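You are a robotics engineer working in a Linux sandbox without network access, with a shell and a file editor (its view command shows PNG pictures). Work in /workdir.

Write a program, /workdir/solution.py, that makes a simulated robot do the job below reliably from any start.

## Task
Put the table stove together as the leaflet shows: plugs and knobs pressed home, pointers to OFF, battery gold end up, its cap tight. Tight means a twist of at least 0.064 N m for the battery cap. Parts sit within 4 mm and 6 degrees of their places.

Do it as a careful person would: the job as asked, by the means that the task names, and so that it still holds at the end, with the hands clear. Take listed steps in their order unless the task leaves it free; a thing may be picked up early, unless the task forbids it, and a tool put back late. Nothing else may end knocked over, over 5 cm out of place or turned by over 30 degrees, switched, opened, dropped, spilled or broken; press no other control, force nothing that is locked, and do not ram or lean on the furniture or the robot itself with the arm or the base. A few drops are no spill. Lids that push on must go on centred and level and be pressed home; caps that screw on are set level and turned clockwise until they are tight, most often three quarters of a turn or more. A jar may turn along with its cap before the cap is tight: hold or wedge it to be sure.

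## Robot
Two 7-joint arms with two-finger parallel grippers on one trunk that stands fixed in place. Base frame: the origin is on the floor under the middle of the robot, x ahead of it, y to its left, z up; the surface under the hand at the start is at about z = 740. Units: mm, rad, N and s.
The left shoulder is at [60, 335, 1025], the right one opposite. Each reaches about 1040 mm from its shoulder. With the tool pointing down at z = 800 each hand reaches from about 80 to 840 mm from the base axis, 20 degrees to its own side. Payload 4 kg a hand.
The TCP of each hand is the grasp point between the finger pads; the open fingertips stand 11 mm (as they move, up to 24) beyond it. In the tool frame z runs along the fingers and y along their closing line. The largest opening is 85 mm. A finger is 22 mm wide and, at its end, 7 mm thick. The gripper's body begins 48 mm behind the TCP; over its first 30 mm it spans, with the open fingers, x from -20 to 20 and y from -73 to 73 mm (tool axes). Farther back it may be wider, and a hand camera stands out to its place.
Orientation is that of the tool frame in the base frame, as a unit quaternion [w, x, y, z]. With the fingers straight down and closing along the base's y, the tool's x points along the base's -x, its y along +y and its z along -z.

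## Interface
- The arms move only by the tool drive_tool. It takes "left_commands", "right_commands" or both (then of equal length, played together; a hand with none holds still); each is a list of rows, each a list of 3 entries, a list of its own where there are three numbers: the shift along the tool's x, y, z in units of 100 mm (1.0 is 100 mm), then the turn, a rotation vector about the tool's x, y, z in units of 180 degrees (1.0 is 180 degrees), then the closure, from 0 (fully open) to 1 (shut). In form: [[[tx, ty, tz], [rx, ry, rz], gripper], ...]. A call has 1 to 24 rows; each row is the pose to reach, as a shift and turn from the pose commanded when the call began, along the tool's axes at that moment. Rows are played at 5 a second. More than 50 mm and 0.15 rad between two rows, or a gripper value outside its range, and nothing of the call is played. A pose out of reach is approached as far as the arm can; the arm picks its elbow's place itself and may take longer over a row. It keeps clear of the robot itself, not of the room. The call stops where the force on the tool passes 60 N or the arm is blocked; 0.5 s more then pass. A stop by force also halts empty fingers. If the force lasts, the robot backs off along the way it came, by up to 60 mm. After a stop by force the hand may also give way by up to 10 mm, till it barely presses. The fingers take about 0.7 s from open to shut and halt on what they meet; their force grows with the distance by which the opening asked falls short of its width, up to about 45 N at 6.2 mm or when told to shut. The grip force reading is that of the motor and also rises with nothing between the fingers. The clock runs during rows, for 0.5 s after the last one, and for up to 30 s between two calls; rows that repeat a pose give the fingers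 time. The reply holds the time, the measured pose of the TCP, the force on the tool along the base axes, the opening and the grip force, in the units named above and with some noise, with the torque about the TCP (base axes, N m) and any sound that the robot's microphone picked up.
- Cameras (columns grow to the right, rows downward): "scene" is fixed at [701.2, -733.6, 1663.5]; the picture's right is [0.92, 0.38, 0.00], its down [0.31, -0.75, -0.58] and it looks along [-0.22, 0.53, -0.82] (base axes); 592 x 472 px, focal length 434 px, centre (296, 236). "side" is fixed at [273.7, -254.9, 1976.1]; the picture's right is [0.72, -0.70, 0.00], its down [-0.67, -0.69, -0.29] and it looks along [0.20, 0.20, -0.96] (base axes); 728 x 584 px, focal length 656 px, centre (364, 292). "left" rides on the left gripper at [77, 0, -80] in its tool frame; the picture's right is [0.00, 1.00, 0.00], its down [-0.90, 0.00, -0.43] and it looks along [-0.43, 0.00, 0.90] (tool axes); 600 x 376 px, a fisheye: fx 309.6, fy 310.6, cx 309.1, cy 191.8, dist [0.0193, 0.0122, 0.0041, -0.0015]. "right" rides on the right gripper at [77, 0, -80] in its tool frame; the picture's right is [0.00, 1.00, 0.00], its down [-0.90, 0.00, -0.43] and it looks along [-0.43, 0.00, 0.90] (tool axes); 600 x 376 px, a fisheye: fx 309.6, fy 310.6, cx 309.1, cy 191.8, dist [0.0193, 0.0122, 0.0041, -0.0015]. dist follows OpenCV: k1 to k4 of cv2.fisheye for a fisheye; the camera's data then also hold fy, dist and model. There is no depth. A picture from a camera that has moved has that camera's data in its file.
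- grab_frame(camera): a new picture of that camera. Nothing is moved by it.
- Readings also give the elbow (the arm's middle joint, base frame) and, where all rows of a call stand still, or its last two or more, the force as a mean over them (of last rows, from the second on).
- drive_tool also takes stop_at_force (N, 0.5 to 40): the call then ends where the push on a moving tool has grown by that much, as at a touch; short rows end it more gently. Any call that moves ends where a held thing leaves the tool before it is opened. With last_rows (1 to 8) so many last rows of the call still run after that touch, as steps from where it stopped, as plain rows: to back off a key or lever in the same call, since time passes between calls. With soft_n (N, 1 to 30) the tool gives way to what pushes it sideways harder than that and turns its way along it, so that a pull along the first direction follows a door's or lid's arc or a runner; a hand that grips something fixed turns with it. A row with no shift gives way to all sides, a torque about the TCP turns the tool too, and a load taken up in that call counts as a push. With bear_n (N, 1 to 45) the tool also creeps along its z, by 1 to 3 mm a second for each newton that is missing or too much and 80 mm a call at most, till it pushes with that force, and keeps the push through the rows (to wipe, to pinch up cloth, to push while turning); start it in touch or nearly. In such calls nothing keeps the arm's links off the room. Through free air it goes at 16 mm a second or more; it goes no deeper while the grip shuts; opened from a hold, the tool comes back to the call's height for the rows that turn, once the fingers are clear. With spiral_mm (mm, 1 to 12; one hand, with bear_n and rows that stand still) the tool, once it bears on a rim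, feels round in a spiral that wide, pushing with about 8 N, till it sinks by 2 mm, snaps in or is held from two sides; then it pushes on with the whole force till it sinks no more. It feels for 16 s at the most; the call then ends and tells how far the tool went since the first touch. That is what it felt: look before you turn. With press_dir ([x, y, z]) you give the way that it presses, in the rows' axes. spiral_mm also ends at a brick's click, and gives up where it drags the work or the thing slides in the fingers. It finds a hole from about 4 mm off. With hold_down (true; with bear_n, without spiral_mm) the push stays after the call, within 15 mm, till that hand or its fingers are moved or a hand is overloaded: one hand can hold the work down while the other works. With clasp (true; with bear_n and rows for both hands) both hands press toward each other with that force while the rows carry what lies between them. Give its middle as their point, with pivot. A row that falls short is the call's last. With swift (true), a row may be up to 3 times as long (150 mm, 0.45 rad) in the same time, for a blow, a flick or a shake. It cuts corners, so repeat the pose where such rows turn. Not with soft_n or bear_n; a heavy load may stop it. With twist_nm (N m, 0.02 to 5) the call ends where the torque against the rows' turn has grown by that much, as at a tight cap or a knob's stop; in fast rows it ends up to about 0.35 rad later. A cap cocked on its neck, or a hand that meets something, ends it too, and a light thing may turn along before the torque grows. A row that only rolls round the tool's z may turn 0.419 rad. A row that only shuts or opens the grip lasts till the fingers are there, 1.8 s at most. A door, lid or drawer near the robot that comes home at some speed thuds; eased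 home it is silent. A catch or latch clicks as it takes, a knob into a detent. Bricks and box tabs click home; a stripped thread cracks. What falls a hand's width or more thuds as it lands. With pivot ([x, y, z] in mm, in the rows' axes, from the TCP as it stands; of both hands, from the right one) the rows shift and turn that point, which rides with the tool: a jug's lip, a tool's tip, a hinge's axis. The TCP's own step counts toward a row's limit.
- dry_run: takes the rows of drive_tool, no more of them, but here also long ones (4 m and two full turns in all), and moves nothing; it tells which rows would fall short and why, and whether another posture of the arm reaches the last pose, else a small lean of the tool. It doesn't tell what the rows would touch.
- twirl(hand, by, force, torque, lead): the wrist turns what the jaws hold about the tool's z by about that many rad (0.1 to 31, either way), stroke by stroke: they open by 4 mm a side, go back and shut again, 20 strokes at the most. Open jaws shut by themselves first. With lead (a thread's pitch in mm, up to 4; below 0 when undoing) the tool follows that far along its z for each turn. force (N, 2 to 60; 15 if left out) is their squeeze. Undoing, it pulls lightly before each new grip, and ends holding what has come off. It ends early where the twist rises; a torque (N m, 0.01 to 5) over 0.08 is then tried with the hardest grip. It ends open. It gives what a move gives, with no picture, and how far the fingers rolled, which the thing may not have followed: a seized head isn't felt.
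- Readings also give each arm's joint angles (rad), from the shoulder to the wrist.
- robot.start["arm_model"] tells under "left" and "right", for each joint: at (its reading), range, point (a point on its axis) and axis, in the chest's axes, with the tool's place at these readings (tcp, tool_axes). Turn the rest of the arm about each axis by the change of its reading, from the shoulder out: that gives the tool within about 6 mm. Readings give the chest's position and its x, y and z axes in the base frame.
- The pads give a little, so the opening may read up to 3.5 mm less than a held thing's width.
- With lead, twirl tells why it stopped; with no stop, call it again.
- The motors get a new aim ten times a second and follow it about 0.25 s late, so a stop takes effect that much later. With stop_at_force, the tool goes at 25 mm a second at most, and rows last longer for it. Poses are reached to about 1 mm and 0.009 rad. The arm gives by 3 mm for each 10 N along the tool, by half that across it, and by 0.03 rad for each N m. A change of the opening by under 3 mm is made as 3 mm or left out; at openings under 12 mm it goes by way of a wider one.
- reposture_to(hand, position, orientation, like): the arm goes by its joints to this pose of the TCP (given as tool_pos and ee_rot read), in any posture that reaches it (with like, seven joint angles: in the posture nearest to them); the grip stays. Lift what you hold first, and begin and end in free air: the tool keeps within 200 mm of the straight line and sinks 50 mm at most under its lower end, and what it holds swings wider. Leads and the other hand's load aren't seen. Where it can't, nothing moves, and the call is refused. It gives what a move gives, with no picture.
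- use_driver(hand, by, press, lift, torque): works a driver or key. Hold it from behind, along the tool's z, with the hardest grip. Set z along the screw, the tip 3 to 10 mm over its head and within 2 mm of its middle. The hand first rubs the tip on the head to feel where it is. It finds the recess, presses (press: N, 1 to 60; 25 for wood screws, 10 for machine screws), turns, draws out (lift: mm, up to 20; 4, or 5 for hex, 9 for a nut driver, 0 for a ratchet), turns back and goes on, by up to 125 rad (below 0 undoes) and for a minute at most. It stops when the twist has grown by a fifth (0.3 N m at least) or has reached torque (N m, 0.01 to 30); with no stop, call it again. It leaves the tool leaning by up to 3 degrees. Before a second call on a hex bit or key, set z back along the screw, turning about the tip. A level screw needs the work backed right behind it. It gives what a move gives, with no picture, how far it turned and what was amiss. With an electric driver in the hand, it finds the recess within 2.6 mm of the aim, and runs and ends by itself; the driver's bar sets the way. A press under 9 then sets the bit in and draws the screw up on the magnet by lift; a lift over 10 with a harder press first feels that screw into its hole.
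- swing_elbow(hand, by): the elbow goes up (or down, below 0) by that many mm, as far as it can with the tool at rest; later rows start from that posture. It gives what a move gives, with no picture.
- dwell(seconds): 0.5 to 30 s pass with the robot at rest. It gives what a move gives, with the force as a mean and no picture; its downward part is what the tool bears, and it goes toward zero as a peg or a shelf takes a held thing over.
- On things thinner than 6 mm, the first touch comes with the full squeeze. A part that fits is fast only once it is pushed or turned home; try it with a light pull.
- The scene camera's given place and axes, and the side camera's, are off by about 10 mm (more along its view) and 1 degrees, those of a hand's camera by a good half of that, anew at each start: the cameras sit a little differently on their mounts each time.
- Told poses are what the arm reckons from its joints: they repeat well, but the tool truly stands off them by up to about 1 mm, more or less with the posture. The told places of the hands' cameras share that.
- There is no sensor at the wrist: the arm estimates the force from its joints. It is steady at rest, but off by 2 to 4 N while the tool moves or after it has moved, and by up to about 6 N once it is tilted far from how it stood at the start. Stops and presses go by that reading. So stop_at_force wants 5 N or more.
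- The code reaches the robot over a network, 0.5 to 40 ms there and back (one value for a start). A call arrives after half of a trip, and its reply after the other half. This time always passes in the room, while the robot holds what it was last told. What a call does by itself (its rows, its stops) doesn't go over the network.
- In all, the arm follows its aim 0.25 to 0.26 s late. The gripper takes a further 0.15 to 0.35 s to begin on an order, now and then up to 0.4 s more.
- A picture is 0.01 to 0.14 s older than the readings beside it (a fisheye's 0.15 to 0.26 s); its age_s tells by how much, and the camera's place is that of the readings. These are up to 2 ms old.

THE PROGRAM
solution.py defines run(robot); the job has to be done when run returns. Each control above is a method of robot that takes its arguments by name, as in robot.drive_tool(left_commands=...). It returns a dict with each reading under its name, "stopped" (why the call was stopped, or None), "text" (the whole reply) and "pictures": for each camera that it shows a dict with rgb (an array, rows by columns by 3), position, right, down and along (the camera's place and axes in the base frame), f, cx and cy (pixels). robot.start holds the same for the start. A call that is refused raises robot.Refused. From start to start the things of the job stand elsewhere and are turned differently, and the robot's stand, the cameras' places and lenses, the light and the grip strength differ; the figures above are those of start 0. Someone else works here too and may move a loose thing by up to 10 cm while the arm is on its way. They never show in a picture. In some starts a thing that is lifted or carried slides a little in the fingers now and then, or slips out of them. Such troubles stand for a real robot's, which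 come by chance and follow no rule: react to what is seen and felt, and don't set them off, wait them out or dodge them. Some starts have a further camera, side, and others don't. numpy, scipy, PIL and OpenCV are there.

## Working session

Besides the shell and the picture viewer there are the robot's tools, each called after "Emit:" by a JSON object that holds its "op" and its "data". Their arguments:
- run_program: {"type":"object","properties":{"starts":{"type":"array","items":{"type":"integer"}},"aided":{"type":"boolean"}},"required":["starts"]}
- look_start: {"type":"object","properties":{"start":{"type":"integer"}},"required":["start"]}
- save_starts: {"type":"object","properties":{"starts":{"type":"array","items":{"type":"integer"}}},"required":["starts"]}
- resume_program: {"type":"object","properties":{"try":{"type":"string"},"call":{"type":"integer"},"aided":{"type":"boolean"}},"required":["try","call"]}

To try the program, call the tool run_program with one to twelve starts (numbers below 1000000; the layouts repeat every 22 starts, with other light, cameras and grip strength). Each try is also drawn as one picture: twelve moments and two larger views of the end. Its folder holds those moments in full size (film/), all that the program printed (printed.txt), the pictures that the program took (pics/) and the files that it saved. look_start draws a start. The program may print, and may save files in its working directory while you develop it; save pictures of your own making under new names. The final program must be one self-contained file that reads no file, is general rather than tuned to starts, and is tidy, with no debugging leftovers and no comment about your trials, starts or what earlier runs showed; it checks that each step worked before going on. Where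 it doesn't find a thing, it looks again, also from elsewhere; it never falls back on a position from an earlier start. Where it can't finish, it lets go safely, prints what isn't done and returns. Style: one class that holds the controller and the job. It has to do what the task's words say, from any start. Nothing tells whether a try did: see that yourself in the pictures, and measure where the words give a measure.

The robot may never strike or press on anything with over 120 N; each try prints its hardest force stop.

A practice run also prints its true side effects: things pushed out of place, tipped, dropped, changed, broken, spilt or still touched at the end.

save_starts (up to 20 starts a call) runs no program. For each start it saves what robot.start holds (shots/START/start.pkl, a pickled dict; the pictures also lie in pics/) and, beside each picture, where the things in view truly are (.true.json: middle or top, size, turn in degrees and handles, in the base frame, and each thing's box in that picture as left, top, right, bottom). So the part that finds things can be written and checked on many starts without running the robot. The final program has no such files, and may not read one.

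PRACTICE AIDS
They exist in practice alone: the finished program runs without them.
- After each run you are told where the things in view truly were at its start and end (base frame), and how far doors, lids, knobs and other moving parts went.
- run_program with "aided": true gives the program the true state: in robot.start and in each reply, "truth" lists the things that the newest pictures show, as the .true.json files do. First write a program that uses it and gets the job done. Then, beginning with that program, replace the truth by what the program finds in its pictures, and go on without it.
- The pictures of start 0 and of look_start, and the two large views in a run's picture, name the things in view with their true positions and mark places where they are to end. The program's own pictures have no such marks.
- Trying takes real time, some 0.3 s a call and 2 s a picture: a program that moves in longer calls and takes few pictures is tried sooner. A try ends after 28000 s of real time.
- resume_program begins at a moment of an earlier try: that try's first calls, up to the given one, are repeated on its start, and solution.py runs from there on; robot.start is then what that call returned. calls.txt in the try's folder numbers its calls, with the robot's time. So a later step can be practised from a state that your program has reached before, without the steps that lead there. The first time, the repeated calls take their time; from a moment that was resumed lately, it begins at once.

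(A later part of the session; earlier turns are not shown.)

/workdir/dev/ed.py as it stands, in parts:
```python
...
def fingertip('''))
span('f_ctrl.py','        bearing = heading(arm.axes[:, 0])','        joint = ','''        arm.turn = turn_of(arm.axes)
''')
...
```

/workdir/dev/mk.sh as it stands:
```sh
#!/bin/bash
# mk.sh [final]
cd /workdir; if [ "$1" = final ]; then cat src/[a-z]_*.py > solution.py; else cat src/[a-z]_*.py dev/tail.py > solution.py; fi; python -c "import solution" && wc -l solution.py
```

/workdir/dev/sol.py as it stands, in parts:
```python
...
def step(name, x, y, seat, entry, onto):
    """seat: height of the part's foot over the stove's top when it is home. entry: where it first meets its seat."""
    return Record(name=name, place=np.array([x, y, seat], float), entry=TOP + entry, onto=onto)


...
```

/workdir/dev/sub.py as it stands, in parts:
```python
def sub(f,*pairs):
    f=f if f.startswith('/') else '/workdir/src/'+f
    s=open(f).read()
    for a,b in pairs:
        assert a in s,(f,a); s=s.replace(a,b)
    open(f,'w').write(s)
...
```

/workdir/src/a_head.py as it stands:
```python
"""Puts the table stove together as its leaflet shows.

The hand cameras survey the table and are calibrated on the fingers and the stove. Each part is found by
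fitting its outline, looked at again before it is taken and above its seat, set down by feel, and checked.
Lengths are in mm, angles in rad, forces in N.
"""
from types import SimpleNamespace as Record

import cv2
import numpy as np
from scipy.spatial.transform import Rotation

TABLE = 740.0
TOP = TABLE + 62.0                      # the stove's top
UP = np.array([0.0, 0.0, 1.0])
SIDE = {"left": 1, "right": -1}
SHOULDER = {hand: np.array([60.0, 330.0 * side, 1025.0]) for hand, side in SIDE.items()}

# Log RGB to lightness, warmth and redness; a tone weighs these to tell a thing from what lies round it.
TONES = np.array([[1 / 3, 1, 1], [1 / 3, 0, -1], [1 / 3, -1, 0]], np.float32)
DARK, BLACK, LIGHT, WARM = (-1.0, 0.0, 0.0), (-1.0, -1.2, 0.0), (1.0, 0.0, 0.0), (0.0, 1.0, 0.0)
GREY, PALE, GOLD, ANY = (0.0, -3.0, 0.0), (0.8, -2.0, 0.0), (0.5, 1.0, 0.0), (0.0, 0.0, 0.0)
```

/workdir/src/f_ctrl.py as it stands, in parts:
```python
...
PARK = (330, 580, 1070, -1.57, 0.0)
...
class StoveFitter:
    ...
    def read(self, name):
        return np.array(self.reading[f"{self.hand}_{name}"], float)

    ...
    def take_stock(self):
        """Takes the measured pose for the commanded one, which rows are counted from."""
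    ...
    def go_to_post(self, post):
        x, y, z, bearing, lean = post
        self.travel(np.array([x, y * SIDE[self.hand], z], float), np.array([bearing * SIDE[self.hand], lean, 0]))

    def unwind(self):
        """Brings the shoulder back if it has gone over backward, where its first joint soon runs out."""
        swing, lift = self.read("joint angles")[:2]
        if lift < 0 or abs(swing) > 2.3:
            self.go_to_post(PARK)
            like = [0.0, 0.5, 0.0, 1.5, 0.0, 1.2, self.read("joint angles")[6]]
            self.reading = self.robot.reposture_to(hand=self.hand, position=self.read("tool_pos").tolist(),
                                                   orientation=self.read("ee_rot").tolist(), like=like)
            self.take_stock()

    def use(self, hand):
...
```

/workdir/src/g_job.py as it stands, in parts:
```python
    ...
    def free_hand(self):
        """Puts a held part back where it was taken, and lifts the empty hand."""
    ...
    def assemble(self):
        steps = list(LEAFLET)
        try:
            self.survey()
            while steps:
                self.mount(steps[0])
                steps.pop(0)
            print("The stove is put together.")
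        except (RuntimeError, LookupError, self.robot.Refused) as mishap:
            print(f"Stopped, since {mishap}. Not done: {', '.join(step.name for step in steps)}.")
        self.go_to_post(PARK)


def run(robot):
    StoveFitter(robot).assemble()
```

```bash
cd /workdir && cat dev/sub.py dev/T.py dev/sumlog.py dev/resume.py dev/x_drop.py; ls runs | tail -30; nproc; free -g; df -h . | tail -1
```

```text
def sub(f,*pairs):
    f=f if f.startswith('/') else '/workdir/src/'+f
    s=open(f).read()
    for a,b in pairs:
        assert a in s,(f,a); s=s.replace(a,b)
    open(f,'w').write(s)
def span(f,a,b,new):
    f='/workdir/src/'+f; s=open(f).read(); i=s.index(a); j=s.index(b,i) if b else len(s); open(f,'w').write(s[:i]+new+s[j:])
import sys,glob,pickle,json,os,time
src=''.join(open(f).read() for f in sorted(glob.glob('/workdir/src/[a-z]_*.py')))
open('/workdir/dev/sol.py','w').write(src)
from sol import *
import sol
from geo import sheet,gamma
def lv(f,h=None):
    c=pickle.load(open(f,'rb')); h=h or ('right' if 'right' in f.split('/')[-1] else 'left'); r=c['read']; q=r[h+'_ee_rot']
    v=make_view(c,h,np.array(r[h+'_tool_pos']),Rotation.from_quat([*q[1:],q[0]]).as_matrix(),r[h+'_gripper_width'],c.get('state',{}).get('levers',{}).get(h,np.array([0,-34.97,-105.3])))
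    v.rgb=c['rgb']; v.truth=c.get('truth'); v.name=f.split('/')[-1][:-4]; return v
def survey(s): return [lv(f) for f in sorted(glob.glob(f'/workdir/runs/016_start{s}/s_*.pkl'))]
def show(v,P,C,half,out=300,g=.75,col=None):
    u=project(v,np.array(C,float)); s=out/(2*half*v.focal[0]/np.linalg.norm(np.array(C)-v.place))
    im=gamma(cv2.warpAffine(v.rgb[...,::-1].copy(),np.array([[s,0,out/2-s*u[0]],[0,s,out/2-s*u[1]]]),(out,out),flags=cv2.INTER_CUBIC),g)
    if P is not None:
      for i,q in enumerate((project(v,P[:,:3])-u)*s+out/2):
        if abs(q).max()<2000: cv2.circle(im,(int(q[0]*16),int(q[1]*16)),16,(0,255,0) if col is None or col[i] else (0,0,255),-1,cv2.LINE_AA,4)
    return im
S6=(5,6,10,17,25,38)
np.set_printoptions(suppress=True,linewidth=200,precision=2)
def LV(f):
    v=lv(f,'right' if '_right_' in f.split('/')[-1] else 'left'); v.state=pickle.load(open(f,'rb'))['state']; v.f=f
    return mask_fingers(mounted(v,v.state['mounts'][v.hand]))
def G(run,tag): return [LV(f) for f in sorted(glob.glob(f'/workdir/runs/{run}/v*_{tag}.pkl'))]
def nearest(v,name,mounted=None,ahead=45):
    p=v.tcp+v.tool[:,0]*ahead
    return min([t for t in v.state['things'] if t.name==name and mounted in(None,t.mounted)],key=lambda t:np.linalg.norm(t.pose[:2]-p[:2]))
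def fitshow(v,shape,pose,half,z=0,free=(0,1),out=270,reaches=(9,5,3,2)):
    p,sc=fit(v,shape,pose,free,reaches); o=moved(outline_in(v,shape,p),p); m=match(v,o,2)
    im=show(v,o[m.visible],p[:3]+[0,0,z],half,out,col=((m.weight>.5)&(abs(m.offset)<1))[m.visible]); cv2.putText(im,'%s %.2f'%((p-pose)[list(free)].round(1),sc),(3,14),0,.5,(0,255,255),1); return im
def recal(run):
    V=G(run,'survey-'); st=G(run,'aim-throat')[0].state['stove']; return calibrate([mask_fingers(v,12) for v in V],st)
def fitter(v):
    me=StoveFitter.__new__(StoveFitter); s=v.state
    me.mounts,me.stove,me.things,me.table_tones,me.levers=s['mounts'],s['stove'],s['things'],s['tones'],s['levers']; me.hand=v.hand; me.held=None; me.ground=s.get('ground'); return me
import sys,re,glob
ALL='-a' in sys.argv
def out(r):
    h=[abs(float(x)) for x in re.findall(r'he\((\S+?),',r)+re.findall(r'he\(\S+?,(\S+?)\)',r)]
    if ALL or re.search(r'!!|SEARCH|SPIRAL|STOVE|thud|crack|\[stop',r) or max(h+[0])>(4.5 if 'tray' in r else 2.5): print(r)
for d in [a for a in sys.argv[1:] if a[0]!='-']:
    print('==',d); row=None
    for l in open(d+'/log.txt'):
        m=re.search(r'> mount (.*)',l)
        if m:
            if row: out(row)
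            row='%4.0f %-11s'%(float(l.split()[0]),m[1][:11])
        if row is None: continue
        m=re.search(r'fit (\w+)-\S* \[.*\] d \[(.*)\] score (.*)',l)
        if m and m[1]!='held_pose': v=list(map(float,m[2].split())); row+=' %s(%.1f,%.1f%s)%s'%(m[1][:2],v[0],v[1],',%.1f'%v[2] if v[2] else '',m[3][1:] if m[3][0]=='0' else '1')
        m=re.search(r'< approach.*\{(left|right) \((\S+)',l)
        if m: row+=' '+m[1][0].upper()+m[2][:4]
        m=re.search(r'< held_pose +\(\[(.*)\] (.*)\)',l)
        if m: v=list(map(float,m[1].split())); row+=' H(%.1f,%.1f)%s'%(v[0],v[1],m[2][1:])
        if '> find_stove' in l: row+=' STOVE'
        if 'spiral_mm' in l: row+=' spiral' if 'battery cap' in row else ' SPIRAL'
        if 'heard' in l: row+=' <'+l.split('heard:')[1].split('|')[0].strip()[:25]+'>'
        if '!!' in l: row+=' '+l[7:150].strip().replace('RuntimeError','')
        if '> search' in l: row+=' SEARCH'
        if '< press' in l and 'False' in l: row+=' NOSNAP'
        if 'STOP' in l and 'stop_at' not in l and 'spiral' not in l and 'twist at' not in l: row+=' ['+l.split('STOP')[1][:50].strip()+']'
    out(row)
# usage: resume.py run picno [extra.py] -> appends to dev build a run() that restores the state saved with that picture
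import sys,glob,pickle,zlib,base64,os,re
os.system('/workdir/dev/mk.sh')
run,n=sys.argv[1],int(sys.argv[2]); f=glob.glob('/workdir/runs/%s/v%03d_*.pkl'%(run,n))[0]; s=pickle.load(open(f,'rb'))['state']
s['hand']='right' if '_right_' in f else 'left'
blob=base64.b64encode(zlib.compress(pickle.dumps(s))).decode()
open('/workdir/solution.py','a').write('''

def _go(me):
    done = sum(t.mounted for t in me.things) - len(FITTINGS)
    del LEAFLET[:done]; del LEAFLET[%d:]
    me.survey = lambda: None
    me.assemble()
%s
def run(robot):
    import zlib, base64
    _L.f = open('log.txt', 'w'); me = _L.me = StoveFitter(_R(robot)); s = _pk.loads(zlib.decompress(base64.b64decode(%r)))
    me.levers, me.mounts, me.stove, me.things, me.table_tones, me.held, me.table, me.hand = [s[k] for k in 'levers mounts stove things tones held table hand'.split()]
    me.ground = s['ground'].astype(float); _L.calls = s['call']
    me.arm.opening = 0 if me.held else float(me.read('gripper_width'))
    try: _go(me)
    except Exception: _say(_tb.format_exc()); print(_tb.format_exc()[-500:])
'''%(int(os.environ.get('STEPS',1)),open(sys.argv[3]).read() if len(sys.argv)>3 else '',blob))
print('resume at call',s['call'])


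def run(robot):
    _L.f = open('log.txt', 'w'); me = _L.me = StoveFitter(_R(robot)); rng = np.random.default_rng(int(abs(robot.start['left_tool_pos'][0]) * 10))
    me.survey()
    for k in (17, 18, 15, 10, 2, 0, 13, 9, 7, 16, 1, 8, 6, 14, 4):
        step = LEAFLET[k]
        try:
            part, grip = me.approach(step, []); me.take(part, grip)
            me.rise(95, stride=40)
            goal = np.r_[me.arm.tcp[:2] + 12 * unit(me.arm.tcp[:2] - me.stove[:2]) * (me.arm.tcp[0] > 420), me.arm.tcp[2]]
            turn = me.arm.turn + [0, rng.choice([.3, .5]), 0]
            me.move((goal, turn if strain(me.hand, goal, turn) < 9 else me.arm.turn))
            me.arm.opening = 85; me.held = None; me.stay(4); me.forget(part)
            _L.tag = 'far-' + step.name.replace(' ', ''); near = me.arm.tcp.copy()
            me.look_at(np.r_[near[:2], TABLE], np.array([grip.take, grip.lean[0], 0]), 330)
            T = robot.grab_frame(camera=me.hand)['truth']
            key = step.name.split()[-1]
            T = sorted([t for t in T if t['name'].endswith(key) and abs(max(t['size']) - max(2 * KINDS[step.name].radius, KINDS[step.name].height)) < 9], key=lambda t: np.hypot(*(t['centre'] - near)[:2]))
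            if T: near = np.array(T[0]['centre'])
            _say('REST', step.name, T[:1])
            _L.tag = 'near-' + step.name.replace(' ', '')
            for d in 0, -np.copysign(1.2, me.arm.twist):
                me.look_at(np.r_[near[:2], TABLE + 10], np.array([grip.take + d, 0, 0]), 175)
        except Exception as e:
            _say('skip', step.name, repr(e)[:100])
            try: me.held = None; me.jaws_to(85); me.rise(100)
            except Exception: pass
017_start38
017_start5
018_start0
018_start1
018_start10
018_start11
018_start17
018_start2
018_start3
018_start4
018_start5
018_start6
018_start8
018_start9
019_start12
019_start13
019_start14
019_start15
019_start16
019_start18
019_start19
019_start20
019_start21
019_start22
019_start3
019_start7
020_start14
020_start15
020_start19
021_start14
2
               total        used        free      shared  buff/cache   available
Mem:               3           0           3           0           0           3
Swap:              0           0           0
/dev/vda        252G  6.0G   76G   8% /
```

```bash
cd /workdir/dev && python - <<'E'
from sub import *
sub('f_ctrl.py',('''            self.reading = self.robot.reposture_to(hand=self.hand, position=self.read("tool_pos").tolist(),
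                                                   orientation=self.read("ee_rot").tolist(), like=like)
            self.take_stock()
''','''            with suppress(self.robot.Refused):
                self.reading = self.robot.reposture_to(hand=self.hand, position=self.read("tool_pos").tolist(),
                                                       orientation=self.read("ee_rot").tolist(), like=like)
            self.take_stock()
'''),('''            self.go_to_post(PARK)
            self.hand = hand
''','''            self.go_to_post(PARK)
            self.hand = hand
        self.unwind()
'''))
sub('a_head.py',('from types import','from contextlib import suppress\nfrom types import'))
sub('g_job.py',('''            print(f"Stopped, since {mishap}. Not done: {', '.join(step.name for step in steps)}.")
        self.go_to_post(PARK)
''','''            print(f"Stopped, since {mishap}. Not done: {', '.join(step.name for step in steps)}.")
            with suppress(RuntimeError, self.robot.Refused):
                self.free_hand()
        with suppress(RuntimeError, self.robot.Refused):
            self.go_to_post(PARK)
'''))
E
cd .. && dev/mk.sh
```

```text
1316 solution.py
```

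Emit:
{"op": "run_program", "data": {"starts": [40,41,42,43,44,45,46,47,48,49,50,51]}}

```text
start 40: the program ran to its end; ended at 838 s after 425 calls; force stops 0; side effects: none; picture: runs/022_start40/film.png
truly, at the start (base frame, mm): table stove middle [490.0, 87.0, 789.0], turned -90.0 degrees; burner throat middle [600.0, 393.0, 754.0], turned 51.0 degrees; drip tray middle [338.0, 506.0, 746.0], turned -139.0 degrees; big burner head middle [734.0, 264.0, 751.0], turned 90.0 degrees; big burner cap middle [709.0, 357.0, 746.0], turned -108.0 degrees; round pan rest middle [586.0, 572.0, 772.0], turned -115.0 degrees; chrome knob ring middle [271.0, 324.0, 743.0], turned -159.0 degrees; burner throat middle [746.0, -24.0, 754.0], turned -178.0 degrees; drip tray middle [398.0, -292.0, 746.0], turned 175.0 degrees; small burner head middle [664.0, -49.0, 751.0], turned -91.0 degrees; small burner cap middle [710.0, -143.0, 746.0], turned 100.0 degrees; round pan rest middle [645.0, -340.0, 772.0], turned 156.0 degrees; chrome knob ring middle [266.0, -3.0, 743.0], turned 113.0 degrees; simmer cap middle [670.0, 31.0, 749.0], turned 60.0 degrees; ignition battery middle [305.0, -64.0, 765.0], turned 130.0 degrees; spark plug middle [295.0, 140.0, 770.0], turned -90.0 degrees
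truly, at the end (base frame, mm): table stove middle [490.0, 87.0, 789.0], turned -90.0 degrees; burner throat middle [520.0, 220.0, 816.0], turned 35.0 degrees; drip tray middle [519.0, 220.0, 808.0], turned 177.0 degrees; big burner head middle [519.0, 220.0, 831.0], turned 75.0 degrees; big burner cap middle [518.0, 220.0, 843.0], turned -123.0 degrees; round pan rest middle [519.0, 220.0, 834.0], turned 180.0 degrees; chrome knob ring middle [392.0, 145.0, 805.0], turned 170.0 degrees; burner throat middle [521.0, -20.0, 816.0], turned -178.0 degrees; drip tray middle [520.0, -20.0, 808.0], turned -169.0 degrees; small burner head middle [520.0, -19.0, 831.0], turned -61.0 degrees; small burner cap middle [521.0, -20.0, 843.0], turned 115.0 degrees; round pan rest middle [522.0, -20.0, 834.0], turned 180.0 degrees; chrome knob ring middle [392.0, 55.0, 805.0], turned 83.0 degrees; simmer cap middle [518.0, 219.0, 850.0], turned 60.0 degrees; ignition battery middle [396.0, -81.0, 809.0], turned 157.0 degrees; spark plug middle [563.0, -20.0, 809.0], turned -134.0 degrees
The stove is put together.

start 41: the program ran to its end; ended at 823 s after 429 calls; force stops 0; side effects: none; picture: runs/022_start41/film.png
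truly, at the start (base frame, mm): table stove middle [540.0, 38.0, 789.0], turned -90.0 degrees; burner throat middle [713.0, 75.0, 754.0], turned 158.0 degrees; drip tray middle [470.0, 481.0, 746.0], turned 108.0 degrees; big burner head middle [744.0, 164.0, 751.0], turned -11.0 degrees; big burner cap middle [785.0, 340.0, 746.0], turned -55.0 degrees; round pan rest middle [706.0, 515.0, 772.0], turned -24.0 degrees; chrome knob ring middle [345.0, 245.0, 743.0], turned -152.0 degrees; burner throat middle [735.0, -15.0, 754.0], turned 139.0 degrees; drip tray middle [346.0, -342.0, 746.0], turned 0.0 degrees; small burner head middle [752.0, -220.0, 751.0], turned -128.0 degrees; small burner cap middle [479.0, -279.0, 746.0], turned 95.0 degrees; round pan rest middle [555.0, -476.0, 772.0], turned -28.0 degrees; chrome knob ring middle [366.0, -29.0, 743.0], turned 171.0 degrees; simmer cap middle [746.0, -133.0, 749.0], turned -53.0 degrees; ignition battery middle [313.0, -227.0, 765.0], turned -57.0 degrees; spark plug middle [346.0, 146.0, 770.0], turned -74.0 degrees
truly, at the end (base frame, mm): table stove middle [540.0, 38.0, 789.0], turned -90.0 degrees; burner throat middle [570.0, 170.0, 816.0], turned 144.0 degrees; drip tray middle [569.0, 171.0, 808.0], turned 62.0 degrees; big burner head middle [570.0, 170.0, 831.0], turned -11.0 degrees; big burner cap middle [570.0, 170.0, 843.0], turned -71.0 degrees; round pan rest middle [570.0, 171.0, 834.0], turned -90.0 degrees; chrome knob ring middle [442.0, 95.0, 805.0], turned -152.0 degrees; burner throat middle [570.0, -69.0, 816.0], turned 123.0 degrees; drip tray middle [570.0, -70.0, 808.0], turned 16.0 degrees; small burner head middle [570.0, -70.0, 831.0], turned -114.0 degrees; small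 burner cap middle [570.0, -70.0, 843.0], turned 125.0 degrees; round pan rest middle [569.0, -70.0, 834.0], turned 0.0 degrees; chrome knob ring middle [442.0, 5.0, 805.0], turned -145.0 degrees; simmer cap middle [570.0, 169.0, 850.0], turned -23.0 degrees; ignition battery middle [445.0, -130.0, 809.0], turned -54.0 degrees; spark plug middle [613.0, -70.0, 809.0], turned -142.0 degrees
The stove is put together.

start 42: the program ran to its end; ended at 934 s after 497 calls; force stops 0; side effects: none; picture: runs/022_start42/film.png
truly, at the start (base frame, mm): table stove middle [482.0, 35.0, 789.0], turned -90.0 degrees; burner throat middle [671.0, 86.0, 754.0], turned 119.0 degrees; drip tray middle [345.0, 480.0, 746.0], turned 41.0 degrees; big burner head middle [676.0, 209.0, 751.0], turned -105.0 degrees; big burner cap middle [712.0, 335.0, 746.0], turned -6.0 degrees; round pan rest middle [563.0, 513.0, 772.0], turned -176.0 degrees; chrome knob ring middle [295.0, 199.0, 743.0], turned 122.0 degrees; burner throat middle [777.0, -220.0, 754.0], turned 111.0 degrees; drip tray middle [355.0, -372.0, 746.0], turned -128.0 degrees; small burner head middle [663.0, -2.0, 751.0], turned -77.0 degrees; small burner cap middle [773.0, -131.0, 746.0], turned -161.0 degrees; round pan rest middle [591.0, -377.0, 772.0], turned 29.0 degrees; chrome knob ring middle [282.0, -83.0, 743.0], turned -80.0 degrees; simmer cap middle [768.0, 150.0, 749.0], turned -144.0 degrees; ignition battery middle [248.0, 91.0, 765.0], turned 89.0 degrees; spark plug middle [294.0, 87.0, 770.0], turned -91.0 degrees
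truly, at the end (base frame, mm): table stove middle [482.0, 35.0, 789.0], turned -90.0 degrees; burner throat middle [511.0, 168.0, 816.0], turned 60.0 degrees; drip tray middle [511.0, 168.0, 808.0], turned -6.0 degrees; big burner head middle [511.0, 168.0, 831.0], turned -105.0 degrees; big burner cap middle [511.0, 168.0, 843.0], turned -21.0 degrees; round pan rest middle [513.0, 169.0, 834.0], turned 90.0 degrees; chrome knob ring middle [384.0, 92.0, 806.0], turned -161.0 degrees; burner throat middle [513.0, -72.0, 816.0], turned 129.0 degrees; drip tray middle [514.0, -72.0, 808.0], turned -81.0 degrees; small burner head middle [513.0, -71.0, 831.0], turned -106.0 degrees; small burner cap middle [513.0, -72.0, 843.0], turned -161.0 degrees; round pan rest middle [513.0, -71.0, 834.0], turned 90.0 degrees; chrome knob ring middle [384.0, 2.0, 805.0], turned -80.0 degrees; simmer cap middle [511.0, 168.0, 850.0], turned -144.0 degrees; ignition battery middle [388.0, -133.0, 809.0], turned 80.0 degrees; spark plug middle [555.0, -72.0, 809.0], turned -159.0 degrees
Mishap: the left hand was stopped: stopped in row 5 (left hand): the held thing left the tool; the commanded pose is now the measured one.
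Mishap: the right hand was stopped: stopped in row 8 (right hand): the held thing left the tool; the commanded pose is now the measured one.
Mishap: the chrome ring could not be made out.
The stove is put together.

start 43: the program ran to its end; ended at 798 s after 421 calls; force stops 0; side effects: none; picture: runs/022_start43/film.png
truly, at the start (base frame, mm): table stove middle [490.0, 37.0, 789.0], turned -90.0 degrees; burner throat middle [680.0, -81.0, 754.0], turned -36.0 degrees; drip tray middle [328.0, 484.0, 746.0], turned -101.0 degrees; big burner head middle [717.0, 220.0, 751.0], turned -45.0 degrees; big burner cap middle [779.0, 402.0, 746.0], turned -162.0 degrees; round pan rest middle [561.0, 408.0, 772.0], turned -99.0 degrees; chrome knob ring middle [307.0, 312.0, 743.0], turned 88.0 degrees; burner throat middle [742.0, 4.0, 754.0], turned -169.0 degrees; drip tray middle [338.0, -333.0, 746.0], turned -94.0 degrees; small burner head middle [699.0, -174.0, 751.0], turned -140.0 degrees; small burner cap middle [802.0, -267.0, 746.0], turned 174.0 degrees; round pan rest middle [533.0, -352.0, 772.0], turned -88.0 degrees; chrome knob ring middle [297.0, -119.0, 743.0], turned 109.0 degrees; simmer cap middle [684.0, 13.0, 749.0], turned -17.0 degrees; ignition battery middle [327.0, 104.0, 765.0], turned -100.0 degrees; spark plug middle [279.0, 85.0, 770.0], turned -96.0 degrees
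truly, at the end (base frame, mm): table stove middle [490.0, 37.0, 789.0], turned -90.0 degrees; burner throat middle [520.0, -70.0, 816.0], turned -21.0 degrees; drip tray middle [520.0, 168.0, 808.0], turned -164.0 degrees; big burner head middle [520.0, 170.0, 831.0], turned -45.0 degrees; big burner cap middle [520.0, 170.0, 843.0], turned -177.0 degrees; round pan rest middle [520.0, 170.0, 834.0], turned -180.0 degrees; chrome knob ring middle [392.0, 96.0, 805.0], turned 58.0 degrees; burner throat middle [520.0, 170.0, 816.0], turned -124.0 degrees; drip tray middle [520.0, -71.0, 808.0], turned -79.0 degrees; small burner head middle [519.0, -71.0, 831.0], turned -125.0 degrees; small burner cap middle [519.0, -70.0, 843.0], turned -156.0 degrees; round pan rest middle [520.0, -70.0, 834.0], turned 0.0 degrees; chrome knob ring middle [392.0, 5.0, 805.0], turned 123.0 degrees; simmer cap middle [520.0, 169.0, 850.0], turned 27.0 degrees; stove knob middle [392.0, 95.0, 823.0], turned -90.0 degrees; spark plug middle [562.0, 170.0, 809.0], turned -40.0 degrees
The stove is put together.

start 44: the program ran to its end; ended at 817 s after 431 calls; force stops 0; side effects: none; picture: runs/022_start44/film.png
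truly, at the start (base frame, mm): table stove middle [496.0, 60.0, 789.0], turned -90.0 degrees; burner throat middle [694.0, 85.0, 754.0], turned 167.0 degrees; drip tray middle [355.0, 509.0, 746.0], turned -14.0 degrees; big burner head middle [734.0, 399.0, 751.0], turned -159.0 degrees; big burner cap middle [715.0, 248.0, 746.0], turned -19.0 degrees; round pan rest middle [553.0, 423.0, 772.0], turned -87.0 degrees; chrome knob ring middle [251.0, 77.0, 743.0], turned -102.0 degrees; burner throat middle [683.0, -137.0, 754.0], turned -136.0 degrees; drip tray middle [360.0, -325.0, 746.0], turned 96.0 degrees; small burner head middle [694.0, -49.0, 751.0], turned -35.0 degrees; small burner cap middle [742.0, -255.0, 746.0], turned -9.0 degrees; round pan rest middle [602.0, -426.0, 772.0], turned 149.0 degrees; chrome knob ring middle [286.0, -91.0, 743.0], turned 96.0 degrees; simmer cap middle [685.0, 144.0, 749.0], turned -131.0 degrees; ignition battery middle [323.0, 205.0, 765.0], turned -131.0 degrees; spark plug middle [317.0, 85.0, 770.0], turned -89.0 degrees
truly, at the end (base frame, mm): table stove middle [496.0, 60.0, 789.0], turned -90.0 degrees; burner throat middle [526.0, 192.0, 816.0], turned -163.0 degrees; drip tray middle [526.0, 191.0, 808.0], turned -76.0 degrees; big burner head middle [526.0, 193.0, 831.0], turned 171.0 degrees; big burner cap middle [526.0, 193.0, 843.0], turned -34.0 degrees; round pan rest middle [526.0, 193.0, 834.0], turned -180.0 degrees; chrome knob ring middle [398.0, 116.0, 805.0], turned -73.0 degrees; burner throat middle [527.0, -47.0, 816.0], turned -121.0 degrees; drip tray middle [526.0, -47.0, 808.0], turned 109.0 degrees; small burner head middle [527.0, -47.0, 831.0], turned -35.0 degrees; small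 burner cap middle [527.0, -47.0, 843.0], turned 22.0 degrees; round pan rest middle [527.0, -47.0, 834.0], turned 180.0 degrees; chrome knob ring middle [398.0, 27.0, 805.0], turned 95.0 degrees; simmer cap middle [526.0, 193.0, 850.0], turned -131.0 degrees; ignition battery middle [402.0, -108.0, 809.0], turned -156.0 degrees; spark plug middle [569.0, -48.0, 809.0], turned -143.0 degrees
The stove is put together.

start 45: the program ran to its end; ended at 615 s after 356 calls; force stops 0; side effects: none; picture: runs/022_start45/film.png
truly, at the start (base frame, mm): table stove middle [545.0, 18.0, 789.0], turned -90.0 degrees; burner throat middle [777.0, 310.0, 754.0], turned -175.0 degrees; drip tray middle [376.0, 559.0, 746.0], turned 169.0 degrees; big burner head middle [746.0, 185.0, 751.0], turned 88.0 degrees; big burner cap middle [773.0, 14.0, 746.0], turned 126.0 degrees; round pan rest middle [671.0, 470.0, 772.0], turned 101.0 degrees; chrome knob ring middle [495.0, 400.0, 743.0], turned -131.0 degrees; burner throat middle [788.0, -91.0, 754.0], turned -88.0 degrees; drip tray middle [470.0, -363.0, 746.0], turned -11.0 degrees; small burner head middle [810.0, -170.0, 751.0], turned -94.0 degrees; small burner cap middle [735.0, -224.0, 746.0], turned 10.0 degrees; round pan rest middle [740.0, -431.0, 772.0], turned 31.0 degrees; chrome knob ring middle [366.0, -118.0, 743.0], turned 119.0 degrees; simmer cap middle [743.0, 92.0, 749.0], turned -94.0 degrees; ignition battery middle [388.0, 202.0, 765.0], turned -87.0 degrees; spark plug middle [330.0, 148.0, 770.0], turned -92.0 degrees
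truly, at the end (base frame, mm): table stove middle [545.0, 18.0, 789.0], turned -90.0 degrees; burner throat middle [576.0, 150.0, 816.0], turned 171.0 degrees; drip tray middle [575.0, 151.0, 808.0], turned 105.0 degrees; big burner head middle [576.0, 150.0, 831.0], turned 88.0 degrees; big burner cap middle [577.0, 150.0, 843.0], turned 141.0 degrees; round pan rest middle [671.0, 470.0, 772.0], turned 101.0 degrees; chrome knob ring middle [495.0, 400.0, 743.0], turned -131.0 degrees; burner throat middle [574.0, -90.0, 816.0], turned -73.0 degrees; drip tray middle [575.0, -90.0, 808.0], turned 19.0 degrees; small burner head middle [574.0, -90.0, 831.0], turned -79.0 degrees; small burner cap middle [741.0, -308.0, 746.0], turned 0.0 degrees; round pan rest middle [740.0, -431.0, 772.0], turned 31.0 degrees; chrome knob ring middle [366.0, -118.0, 743.0], turned 119.0 degrees; simmer cap middle [743.0, 92.0, 749.0], turned -94.0 degrees; ignition battery middle [388.0, 202.0, 765.0], turned -87.0 degrees; spark plug middle [617.0, -90.0, 809.0], turned -163.0 degrees
Mishap: the right hand was stopped: stopped in row 5 (right hand): the held thing left the tool; the commanded pose is now the measured one.
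Mishap: the jaws shut to 19.6 mm on the small cap.
Mishap: the jaws shut to 19.6 mm on the small cap.
Mishap: the jaws shut to 19.9 mm on the small cap.
Mishap: the jaws shut to 19.9 mm on the small cap.
Mishap: the small cap could not be made out.
Mishap: the small cap could not be made out.
Stopped, since the small cap could not be mounted. Not done: small cap, simmer cap, pan rest, pan rest, chrome ring, chrome ring, knob, knob, battery, battery cap.

start 46: the program ran to its end; ended at 288 s after 145 calls; force stops 0; side effects: none; picture: runs/022_start46/film.png
truly, at the start (base frame, mm): table stove middle [540.0, 87.0, 789.0], turned -90.0 degrees; burner throat middle [833.0, -163.0, 754.0], turned 154.0 degrees; drip tray middle [375.0, 527.0, 746.0], turned -97.0 degrees; big burner head middle [734.0, 282.0, 751.0], turned -92.0 degrees; big burner cap middle [817.0, 390.0, 746.0], turned 93.0 degrees; round pan rest middle [597.0, 479.0, 772.0], turned 73.0 degrees; chrome knob ring middle [370.0, 241.0, 743.0], turned -88.0 degrees; burner throat middle [765.0, -182.0, 754.0], turned 102.0 degrees; drip tray middle [392.0, -326.0, 746.0], turned 113.0 degrees; small burner head middle [794.0, -46.0, 751.0], turned -127.0 degrees; small burner cap middle [774.0, -265.0, 746.0], turned 123.0 degrees; round pan rest middle [595.0, -306.0, 772.0], turned -91.0 degrees; chrome knob ring middle [316.0, -16.0, 743.0], turned -101.0 degrees; simmer cap middle [734.0, 114.0, 749.0], turned 18.0 degrees; ignition battery middle [350.0, -187.0, 765.0], turned 25.0 degrees; spark plug middle [338.0, 134.0, 770.0], turned -83.0 degrees
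truly, at the end (base frame, mm): table stove middle [540.0, 88.0, 789.0], turned -90.0 degrees; burner throat middle [835.0, -176.0, 759.0], turned -164.0 degrees; drip tray middle [375.0, 527.0, 746.0], turned -97.0 degrees; big burner head middle [734.0, 282.0, 751.0], turned -92.0 degrees; big burner cap middle [817.0, 390.0, 746.0], turned 93.0 degrees; round pan rest middle [597.0, 479.0, 772.0], turned 73.0 degrees; chrome knob ring middle [370.0, 241.0, 743.0], turned -88.0 degrees; burner throat middle [570.0, 220.0, 816.0], turned 162.0 degrees; drip tray middle [392.0, -326.0, 746.0], turned 113.0 degrees; small burner head middle [794.0, -46.0, 751.0], turned -127.0 degrees; small burner cap middle [774.0, -265.0, 746.0], turned 123.0 degrees; round pan rest middle [595.0, -306.0, 772.0], turned -91.0 degrees; chrome knob ring middle [316.0, -16.0, 743.0], turned -101.0 degrees; simmer cap middle [734.0, 114.0, 749.0], turned 18.0 degrees; ignition battery middle [350.0, -187.0, 765.0], turned 25.0 degrees; spark plug middle [338.0, 134.0, 770.0], turned -83.0 degrees
Mishap: the right hand was stopped: stopped in row 5 (right hand): the held thing left the tool; the commanded pose is now the measured one.
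Stopped, since no throat was found. Not done: throat, spark plug, spark plug, drip tray, drip tray, big head, small head, big cap, small cap, simmer cap, pan rest, pan rest, chrome ring, chrome ring, knob, knob, battery, battery cap.

start 47: the program ran to its end; ended at 822 s after 423 calls; force stops 0; side effects: none; picture: runs/022_start47/film.png
truly, at the start (base frame, mm): table stove middle [556.0, 102.0, 789.0], turned -90.0 degrees; burner throat middle [732.0, -123.0, 754.0], turned -127.0 degrees; drip tray middle [400.0, 480.0, 746.0], turned 75.0 degrees; big burner head middle [756.0, 246.0, 751.0], turned -10.0 degrees; big burner cap middle [876.0, 398.0, 746.0], turned 48.0 degrees; round pan rest middle [606.0, 564.0, 772.0], turned 98.0 degrees; chrome knob ring middle [350.0, 197.0, 743.0], turned -67.0 degrees; burner throat middle [738.0, 113.0, 754.0], turned 43.0 degrees; drip tray middle [400.0, -376.0, 746.0], turned -91.0 degrees; small burner head middle [837.0, -172.0, 751.0], turned 69.0 degrees; small burner cap middle [404.0, -194.0, 746.0], turned -110.0 degrees; round pan rest middle [607.0, -298.0, 772.0], turned -79.0 degrees; chrome knob ring middle [320.0, -240.0, 743.0], turned 2.0 degrees; simmer cap middle [831.0, 235.0, 749.0], turned 116.0 degrees; ignition battery middle [296.0, 58.0, 765.0], turned 7.0 degrees; spark plug middle [366.0, 112.0, 770.0], turned -103.0 degrees
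truly, at the end (base frame, mm): table stove middle [556.0, 102.0, 789.0], turned -90.0 degrees; burner throat middle [586.0, -6.0, 816.0], turned -112.0 degrees; drip tray middle [587.0, 235.0, 808.0], turned 47.0 degrees; big burner head middle [586.0, 234.0, 831.0], turned -26.0 degrees; big burner cap middle [586.0, 235.0, 843.0], turned 33.0 degrees; round pan rest middle [587.0, 235.0, 834.0], turned 0.0 degrees; chrome knob ring middle [458.0, 160.0, 805.0], turned -67.0 degrees; burner throat middle [587.0, 234.0, 816.0], turned 43.0 degrees; drip tray middle [585.0, -7.0, 808.0], turned -43.0 degrees; small burner head middle [586.0, -6.0, 831.0], turned 85.0 degrees; small burner cap middle [587.0, -6.0, 843.0], turned -95.0 degrees; round pan rest middle [587.0, -7.0, 834.0], turned -1.0 degrees; chrome knob ring middle [458.0, 69.0, 805.0], turned 31.0 degrees; simmer cap middle [586.0, 235.0, 850.0], turned 102.0 degrees; ignition battery middle [461.0, -66.0, 809.0], turned -9.0 degrees; stove knob middle [458.0, 160.0, 823.0], turned -90.0 degrees
The stove is put together.

start 48: the program ran to its end; ended at 841 s after 440 calls; force stops 0; side effects: none; picture: runs/022_start48/film.png
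truly, at the start (base frame, mm): table stove middle [505.0, 42.0, 789.0], turned -90.0 degrees; burner throat middle [686.0, 84.0, 754.0], turned -173.0 degrees; drip tray middle [349.0, 502.0, 746.0], turned 56.0 degrees; big burner head middle [695.0, 172.0, 751.0], turned -80.0 degrees; big burner cap middle [690.0, 295.0, 746.0], turned -88.0 degrees; round pan rest middle [642.0, 489.0, 772.0], turned 30.0 degrees; chrome knob ring middle [263.0, 200.0, 743.0], turned 38.0 degrees; burner throat middle [765.0, 41.0, 754.0], turned 80.0 degrees; drip tray middle [364.0, -323.0, 746.0], turned -61.0 degrees; small burner head middle [758.0, -134.0, 751.0], turned 176.0 degrees; small burner cap middle [739.0, -234.0, 746.0], turned -17.0 degrees; round pan rest middle [619.0, -379.0, 772.0], turned -9.0 degrees; chrome knob ring middle [284.0, -104.0, 743.0], turned 54.0 degrees; simmer cap middle [784.0, 142.0, 749.0], turned -54.0 degrees; ignition battery middle [327.0, -164.0, 765.0], turned 63.0 degrees; spark plug middle [298.0, 111.0, 770.0], turned -89.0 degrees
truly, at the end (base frame, mm): table stove middle [505.0, 42.0, 789.0], turned -90.0 degrees; burner throat middle [535.0, 174.0, 816.0], turned -174.0 degrees; drip tray middle [535.0, 174.0, 808.0], turned 11.0 degrees; big burner head middle [535.0, 174.0, 831.0], turned -80.0 degrees; big burner cap middle [535.0, 174.0, 843.0], turned -102.0 degrees; round pan rest middle [537.0, 175.0, 834.0], turned 0.0 degrees; chrome knob ring middle [408.0, 100.0, 805.0], turned -22.0 degrees; burner throat middle [536.0, -66.0, 816.0], turned 50.0 degrees; drip tray middle [535.0, -66.0, 808.0], turned -43.0 degrees; small burner head middle [535.0, -66.0, 831.0], turned 176.0 degrees; small burner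 cap middle [535.0, -67.0, 843.0], turned -2.0 degrees; round pan rest middle [535.0, -67.0, 834.0], turned 0.0 degrees; chrome knob ring middle [407.0, 10.0, 805.0], turned 25.0 degrees; simmer cap middle [536.0, 175.0, 850.0], turned -53.0 degrees; ignition battery middle [409.0, -126.0, 809.0], turned 63.0 degrees; stove knob middle [408.0, 100.0, 823.0], turned -90.0 degrees
The stove is put together.

start 49: the program ran to its end; ended at 854 s after 435 calls; force stops 0; side effects: none; picture: runs/022_start49/film.png
truly, at the start (base frame, mm): table stove middle [480.0, 30.0, 789.0], turned -90.0 degrees; burner throat middle [714.0, 56.0, 754.0], turned 15.0 degrees; drip tray middle [342.0, 458.0, 746.0], turned -108.0 degrees; big burner head middle [680.0, 179.0, 751.0], turned -99.0 degrees; big burner cap middle [695.0, 312.0, 746.0], turned -69.0 degrees; round pan rest middle [605.0, 491.0, 772.0], turned -76.0 degrees; chrome knob ring middle [286.0, 168.0, 743.0], turned -88.0 degrees; burner throat middle [776.0, -187.0, 754.0], turned -160.0 degrees; drip tray middle [277.0, -324.0, 746.0], turned 177.0 degrees; small burner head middle [684.0, -151.0, 751.0], turned 126.0 degrees; small burner cap middle [671.0, -313.0, 746.0], turned -18.0 degrees; round pan rest middle [520.0, -368.0, 772.0], turned -99.0 degrees; chrome knob ring middle [296.0, -102.0, 743.0], turned 113.0 degrees; simmer cap middle [772.0, 333.0, 749.0], turned -70.0 degrees; ignition battery middle [268.0, 338.0, 765.0], turned 81.0 degrees; spark plug middle [296.0, 85.0, 770.0], turned -89.0 degrees
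truly, at the end (base frame, mm): table stove middle [480.0, 30.0, 789.0], turned -90.0 degrees; burner throat middle [510.0, 163.0, 816.0], turned 30.0 degrees; drip tray middle [509.0, 163.0, 808.0], turned -124.0 degrees; big burner head middle [510.0, 162.0, 831.0], turned -99.0 degrees; big burner cap middle [510.0, 162.0, 843.0], turned -84.0 degrees; round pan rest middle [511.0, 162.0, 834.0], turned -180.0 degrees; chrome knob ring middle [381.0, 87.0, 805.0], turned -103.0 degrees; burner throat middle [510.0, -78.0, 816.0], turned -151.0 degrees; drip tray middle [511.0, -78.0, 808.0], turned 161.0 degrees; small burner head middle [510.0, -79.0, 831.0], turned 147.0 degrees; small burner cap middle [510.0, -79.0, 843.0], turned 12.0 degrees; round pan rest middle [511.0, -79.0, 834.0], turned -90.0 degrees; chrome knob ring middle [382.0, -4.0, 805.0], turned 128.0 degrees; simmer cap middle [510.0, 162.0, 850.0], turned -84.0 degrees; ignition battery middle [386.0, -138.0, 809.0], turned 124.0 degrees; spark plug middle [553.0, -77.0, 809.0], turned -157.0 degrees
The stove is put together.

start 50: the program ran to its end; ended at 844 s after 449 calls; force stops 0; side effects: none; picture: runs/022_start50/film.png
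truly, at the start (base frame, mm): table stove middle [540.0, 38.0, 789.0], turned -90.0 degrees; burner throat middle [742.0, 60.0, 754.0], turned -112.0 degrees; drip tray middle [408.0, 409.0, 746.0], turned -94.0 degrees; big burner head middle [776.0, 187.0, 751.0], turned 113.0 degrees; big burner cap middle [768.0, 312.0, 746.0], turned 107.0 degrees; round pan rest middle [686.0, 530.0, 772.0], turned 47.0 degrees; chrome knob ring middle [621.0, 339.0, 743.0], turned -14.0 degrees; burner throat middle [706.0, -93.0, 754.0], turned 86.0 degrees; drip tray middle [450.0, -330.0, 746.0], turned 60.0 degrees; small burner head middle [782.0, -162.0, 751.0], turned -118.0 degrees; small burner cap middle [836.0, -253.0, 746.0], turned 134.0 degrees; round pan rest middle [661.0, -435.0, 772.0], turned 180.0 degrees; chrome knob ring middle [365.0, -179.0, 743.0], turned 175.0 degrees; simmer cap middle [779.0, -38.0, 749.0], turned -108.0 degrees; ignition battery middle [344.0, 217.0, 765.0], turned 65.0 degrees; spark plug middle [341.0, 139.0, 770.0], turned -105.0 degrees
truly, at the end (base frame, mm): table stove middle [540.0, 38.0, 789.0], turned -90.0 degrees; burner throat middle [570.0, 170.0, 816.0], turned -114.0 degrees; drip tray middle [569.0, 169.0, 808.0], turned -124.0 degrees; big burner head middle [570.0, 170.0, 831.0], turned 112.0 degrees; big burner cap middle [570.0, 170.0, 843.0], turned 91.0 degrees; round pan rest middle [569.0, 169.0, 834.0], turned 0.0 degrees; chrome knob ring middle [441.0, 96.0, 805.0], turned 15.0 degrees; burner throat middle [570.0, -70.0, 816.0], turned 115.0 degrees; drip tray middle [570.0, -70.0, 808.0], turned 78.0 degrees; small burner head middle [570.0, -70.0, 831.0], turned -104.0 degrees; small burner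 cap middle [570.0, -69.0, 843.0], turned 164.0 degrees; round pan rest middle [570.0, -71.0, 834.0], turned -90.0 degrees; chrome knob ring middle [442.0, 5.0, 805.0], turned -120.0 degrees; simmer cap middle [570.0, 169.0, 850.0], turned -79.0 degrees; ignition battery middle [445.0, -130.0, 809.0], turned 21.0 degrees; spark plug middle [612.0, -70.0, 809.0], turned -159.0 degrees
Mishap: the left hand was stopped: stopped in row 5 (left hand): the held thing left the tool; the commanded pose is now the measured one.
Mishap: the left hand was stopped: stopped in row 5 (left hand): the held thing left the tool; the commanded pose is now the measured one.
The stove is put together.

start 51: the program ran to its end; ended at 431 s after 241 calls; force stops 0; side effects: none; picture: runs/022_start51/film.png
truly, at the start (base frame, mm): table stove middle [540.0, -12.0, 789.0], turned -90.0 degrees; burner throat middle [834.0, -21.0, 754.0], turned 24.0 degrees; drip tray middle [388.0, 436.0, 746.0], turned -178.0 degrees; big burner head middle [747.0, 128.0, 751.0], turned -89.0 degrees; big burner cap middle [740.0, 244.0, 746.0], turned -9.0 degrees; round pan rest middle [612.0, 424.0, 772.0], turned 14.0 degrees; chrome knob ring middle [357.0, 286.0, 743.0], turned -98.0 degrees; burner throat middle [737.0, -45.0, 754.0], turned 153.0 degrees; drip tray middle [386.0, -485.0, 746.0], turned -117.0 degrees; small burner head middle [728.0, -227.0, 751.0], turned -93.0 degrees; small burner cap middle [732.0, 33.0, 746.0], turned 79.0 degrees; round pan rest middle [777.0, -419.0, 772.0], turned -124.0 degrees; chrome knob ring middle [436.0, -321.0, 743.0], turned -117.0 degrees; simmer cap middle [804.0, -255.0, 749.0], turned 179.0 degrees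; ignition battery middle [515.0, 288.0, 765.0], turned -148.0 degrees; spark plug middle [333.0, 65.0, 770.0], turned -66.0 degrees
truly, at the end (base frame, mm): table stove middle [540.0, -12.0, 789.0], turned -90.0 degrees; burner throat middle [570.0, 121.0, 816.0], turned 54.0 degrees; drip tray middle [490.0, 293.0, 777.0], turned 167.0 degrees; big burner head middle [747.0, 128.0, 751.0], turned -89.0 degrees; big burner cap middle [740.0, 244.0, 746.0], turned -9.0 degrees; round pan rest middle [612.0, 424.0, 772.0], turned 14.0 degrees; chrome knob ring middle [357.0, 286.0, 743.0], turned -98.0 degrees; burner throat middle [571.0, -120.0, 816.0], turned 143.0 degrees; drip tray middle [571.0, 120.0, 808.0], turned -58.0 degrees; small burner head middle [728.0, -227.0, 751.0], turned -93.0 degrees; small burner cap middle [732.0, 33.0, 746.0], turned 79.0 degrees; round pan rest middle [777.0, -419.0, 772.0], turned -124.0 degrees; chrome knob ring middle [436.0, -321.0, 743.0], turned -117.0 degrees; simmer cap middle [804.0, -255.0, 749.0], turned 179.0 degrees; ignition battery middle [493.0, 273.0, 747.0], turned -43.0 degrees; spark plug middle [613.0, -120.0, 809.0], turned -139.0 degrees
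Mishap: the left hand was stopped: stopped in row 11 (left hand): the held thing left the tool; the commanded pose is now the measured one.
Stopped, since no drip tray was found. Not done: drip tray, big head, small head, big cap, small cap, simmer cap, pan rest, pan rest, chrome ring, chrome ring, knob, knob, battery, battery cap.
```

```bash
cd /workdir; for s in 42 45 46 50 51; do echo == $s; grep -n -B4 -A1 "STOP.*held thing left" runs/022_start$s/log.txt | cut -c1-190; done
```

```text
== 42
42-  74.0 < approach throat ({throat [670.3   84.82 740.     0.  ] 0.78 False} {left (0 0.00) [ 0.    0.   32.79] 6.02 6.02 0.54})
43-  74.0 > take throat
44-  75.8     . l 6 {'stop_at_force': 8} [670.4, 84.7, 772.4] F [-0.2, 0.7, 0.4] w 52.5 q7 -0.045  
45-  77.8     . l 2  [670.9, 85.0, 772.7] F [0.3, 0.5, 0.2] w 36.6 q7 -0.04  
46:  79.3     . l 5  [670.3, 85.6, 796.5] F [0.4, 1.5, -1.7] w 25.9 q7 -0.044 STOP stopped in row 5 (left hand): the held thing left the tool 
47-  79.3 !! take throat RuntimeError('the left hand was stopped: stopped in row 5 (left hand): the held thing left the tool; the commanded pose is now the measured one')
--
566- 555.6     . r 2  [290.2, 201.7, 762.8] F [0.7, -0.4, 3.6] w 45.9 q7 1.204  
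567- 557.1     . r 5  [290.5, 201.1, 786.5] F [-1.0, 0.6, 1.4] w 45.9 q7 1.211  
568- 557.1 > seat chrome ring
569- 557.1 > aim chrome ring
570: 559.1     . r 22  [305.3, 167.6, 903.6] F [-0.9, -1.2, 2.4] w 17.8 q7 0.897 STOP stopped in row 8 (right hand): the held thing left the tool heard: thud
571- 559.1 !! aim chrome ring RuntimeError('the right hand was stopped: stopped in row 8 (right hand): the held thing left the tool; the commanded pose is now the measured one')
== 45
380- 389.9     . r 2  [733.3, -223.6, 768.2] F [1.5, 1.4, 0.0] w 51.4 q7 -0.089  
381- 391.4     . r 5  [733.7, -223.6, 792.3] F [-0.8, 2.5, -0.3] w 51.4 q7 -0.08  
382- 391.4 > seat small cap
383- 391.4 > aim small cap
384: 392.8     . r 13  [730.6, -222.4, 893.1] F [-0.2, 0.7, 0.1] w 29.0 q7 -0.051 STOP stopped in row 5 (right hand): the held thing left the tool heard: thud
385- 392.8 !! aim small cap RuntimeError('the right hand was stopped: stopped in row 5 (right hand): the held thing left the tool; the commanded pose is now the measured one')
== 46
45-  79.8     . r 2  [826.7, -164.7, 771.2] F [0.1, -0.3, 0.3] w 37.2 q7 0.26  
46-  81.3     . r 5  [826.7, -165.0, 795.1] F [-0.1, 0.4, -1.5] w 37.2 q7 0.251  
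47-  81.3 > seat throat
48-  81.3 > aim throat
49:  83.0     . r 18  [813.4, -148.4, 888.4] F [1.2, 0.6, -0.8] w 0.0 q7 0.25 STOP stopped in row 5 (right hand): the held thing left the tool 
50-  83.0 !! aim throat RuntimeError('the right hand was stopped: stopped in row 5 (right hand): the held thing left the tool; the commanded pose is now the measured one')
== 50
42-  73.9 < approach throat ({throat [741.94  60.47 740.     0.  ] 0.66 False} {left (0.20 0.00) [-2.91  0.   32.33] 6.02 6.02 1.75})
43-  73.9 > take throat
44-  75.6     . l 6 {'stop_at_force': 8} [739.5, 60.8, 772.3] F [2.2, 0.5, 1.1] w 52.4 q7 0.045  
45-  77.4     . l 2  [739.4, 60.6, 772.6] F [1.9, 1.1, 0.7] w 37.7 q7 0.052  
46:  78.7     . l 5  [739.2, 60.7, 797.4] F [3.0, 1.0, -0.7] w 26.9 q7 0.047 STOP stopped in row 5 (left hand): the held thing left the tool 
47-  78.7 !! take throat RuntimeError('the left hand was stopped: stopped in row 5 (left hand): the held thing left the tool; the commanded pose is now the measured one')
--
229- 246.1 < approach drip tray ({drip tray [408.16 408.81 740.     0.  ] 0.82 False} {left (0 -0.35) [ 0.   79.24 28.08] 0.52 0.00 0.01})
230- 246.1 > take drip tray
231- 247.4     . l 4 {'stop_at_force': 8} [368.4, 476.9, 767.8] F [3.5, -0.8, -0.4] w 13.9 q7 1.033  
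232- 248.9     . l 2  [368.4, 476.9, 767.9] F [2.8, -1.5, -0.5] w 2.7 q7 1.033  
233: 250.4     . l 5  [369.0, 477.7, 791.7] F [1.9, -0.6, -1.1] w 0.0 q7 0.958 STOP stopped in row 5 (left hand): the held thing left the tool 
234- 250.4 !! take drip tray RuntimeError('the left hand was stopped: stopped in row 5 (left hand): the held thing left the tool; the commanded pose is now the measured one')
== 51
208- 224.5     . l 2  [387.7, 357.1, 768.4] F [-0.7, 0.4, 1.4] w 4.8 q7 -0.641  
209- 226.0     . l 5  [387.3, 356.8, 791.9] F [0.8, 0.8, -2.8] w 4.8 q7 -0.611  
210- 226.0 > seat drip tray
211- 226.0 > aim drip tray
212: 228.7     . l 15  [495.5, 106.0, 885.2] F [0.4, 0.7, -0.3] w 0.0 q7 -0.291 STOP stopped in row 11 (left hand): the held thing left the tool 
213- 228.7 !! aim drip tray RuntimeError('the left hand was stopped: stopped in row 11 (left hand): the held thing left the tool; the commanded pose is now the measured one')
```

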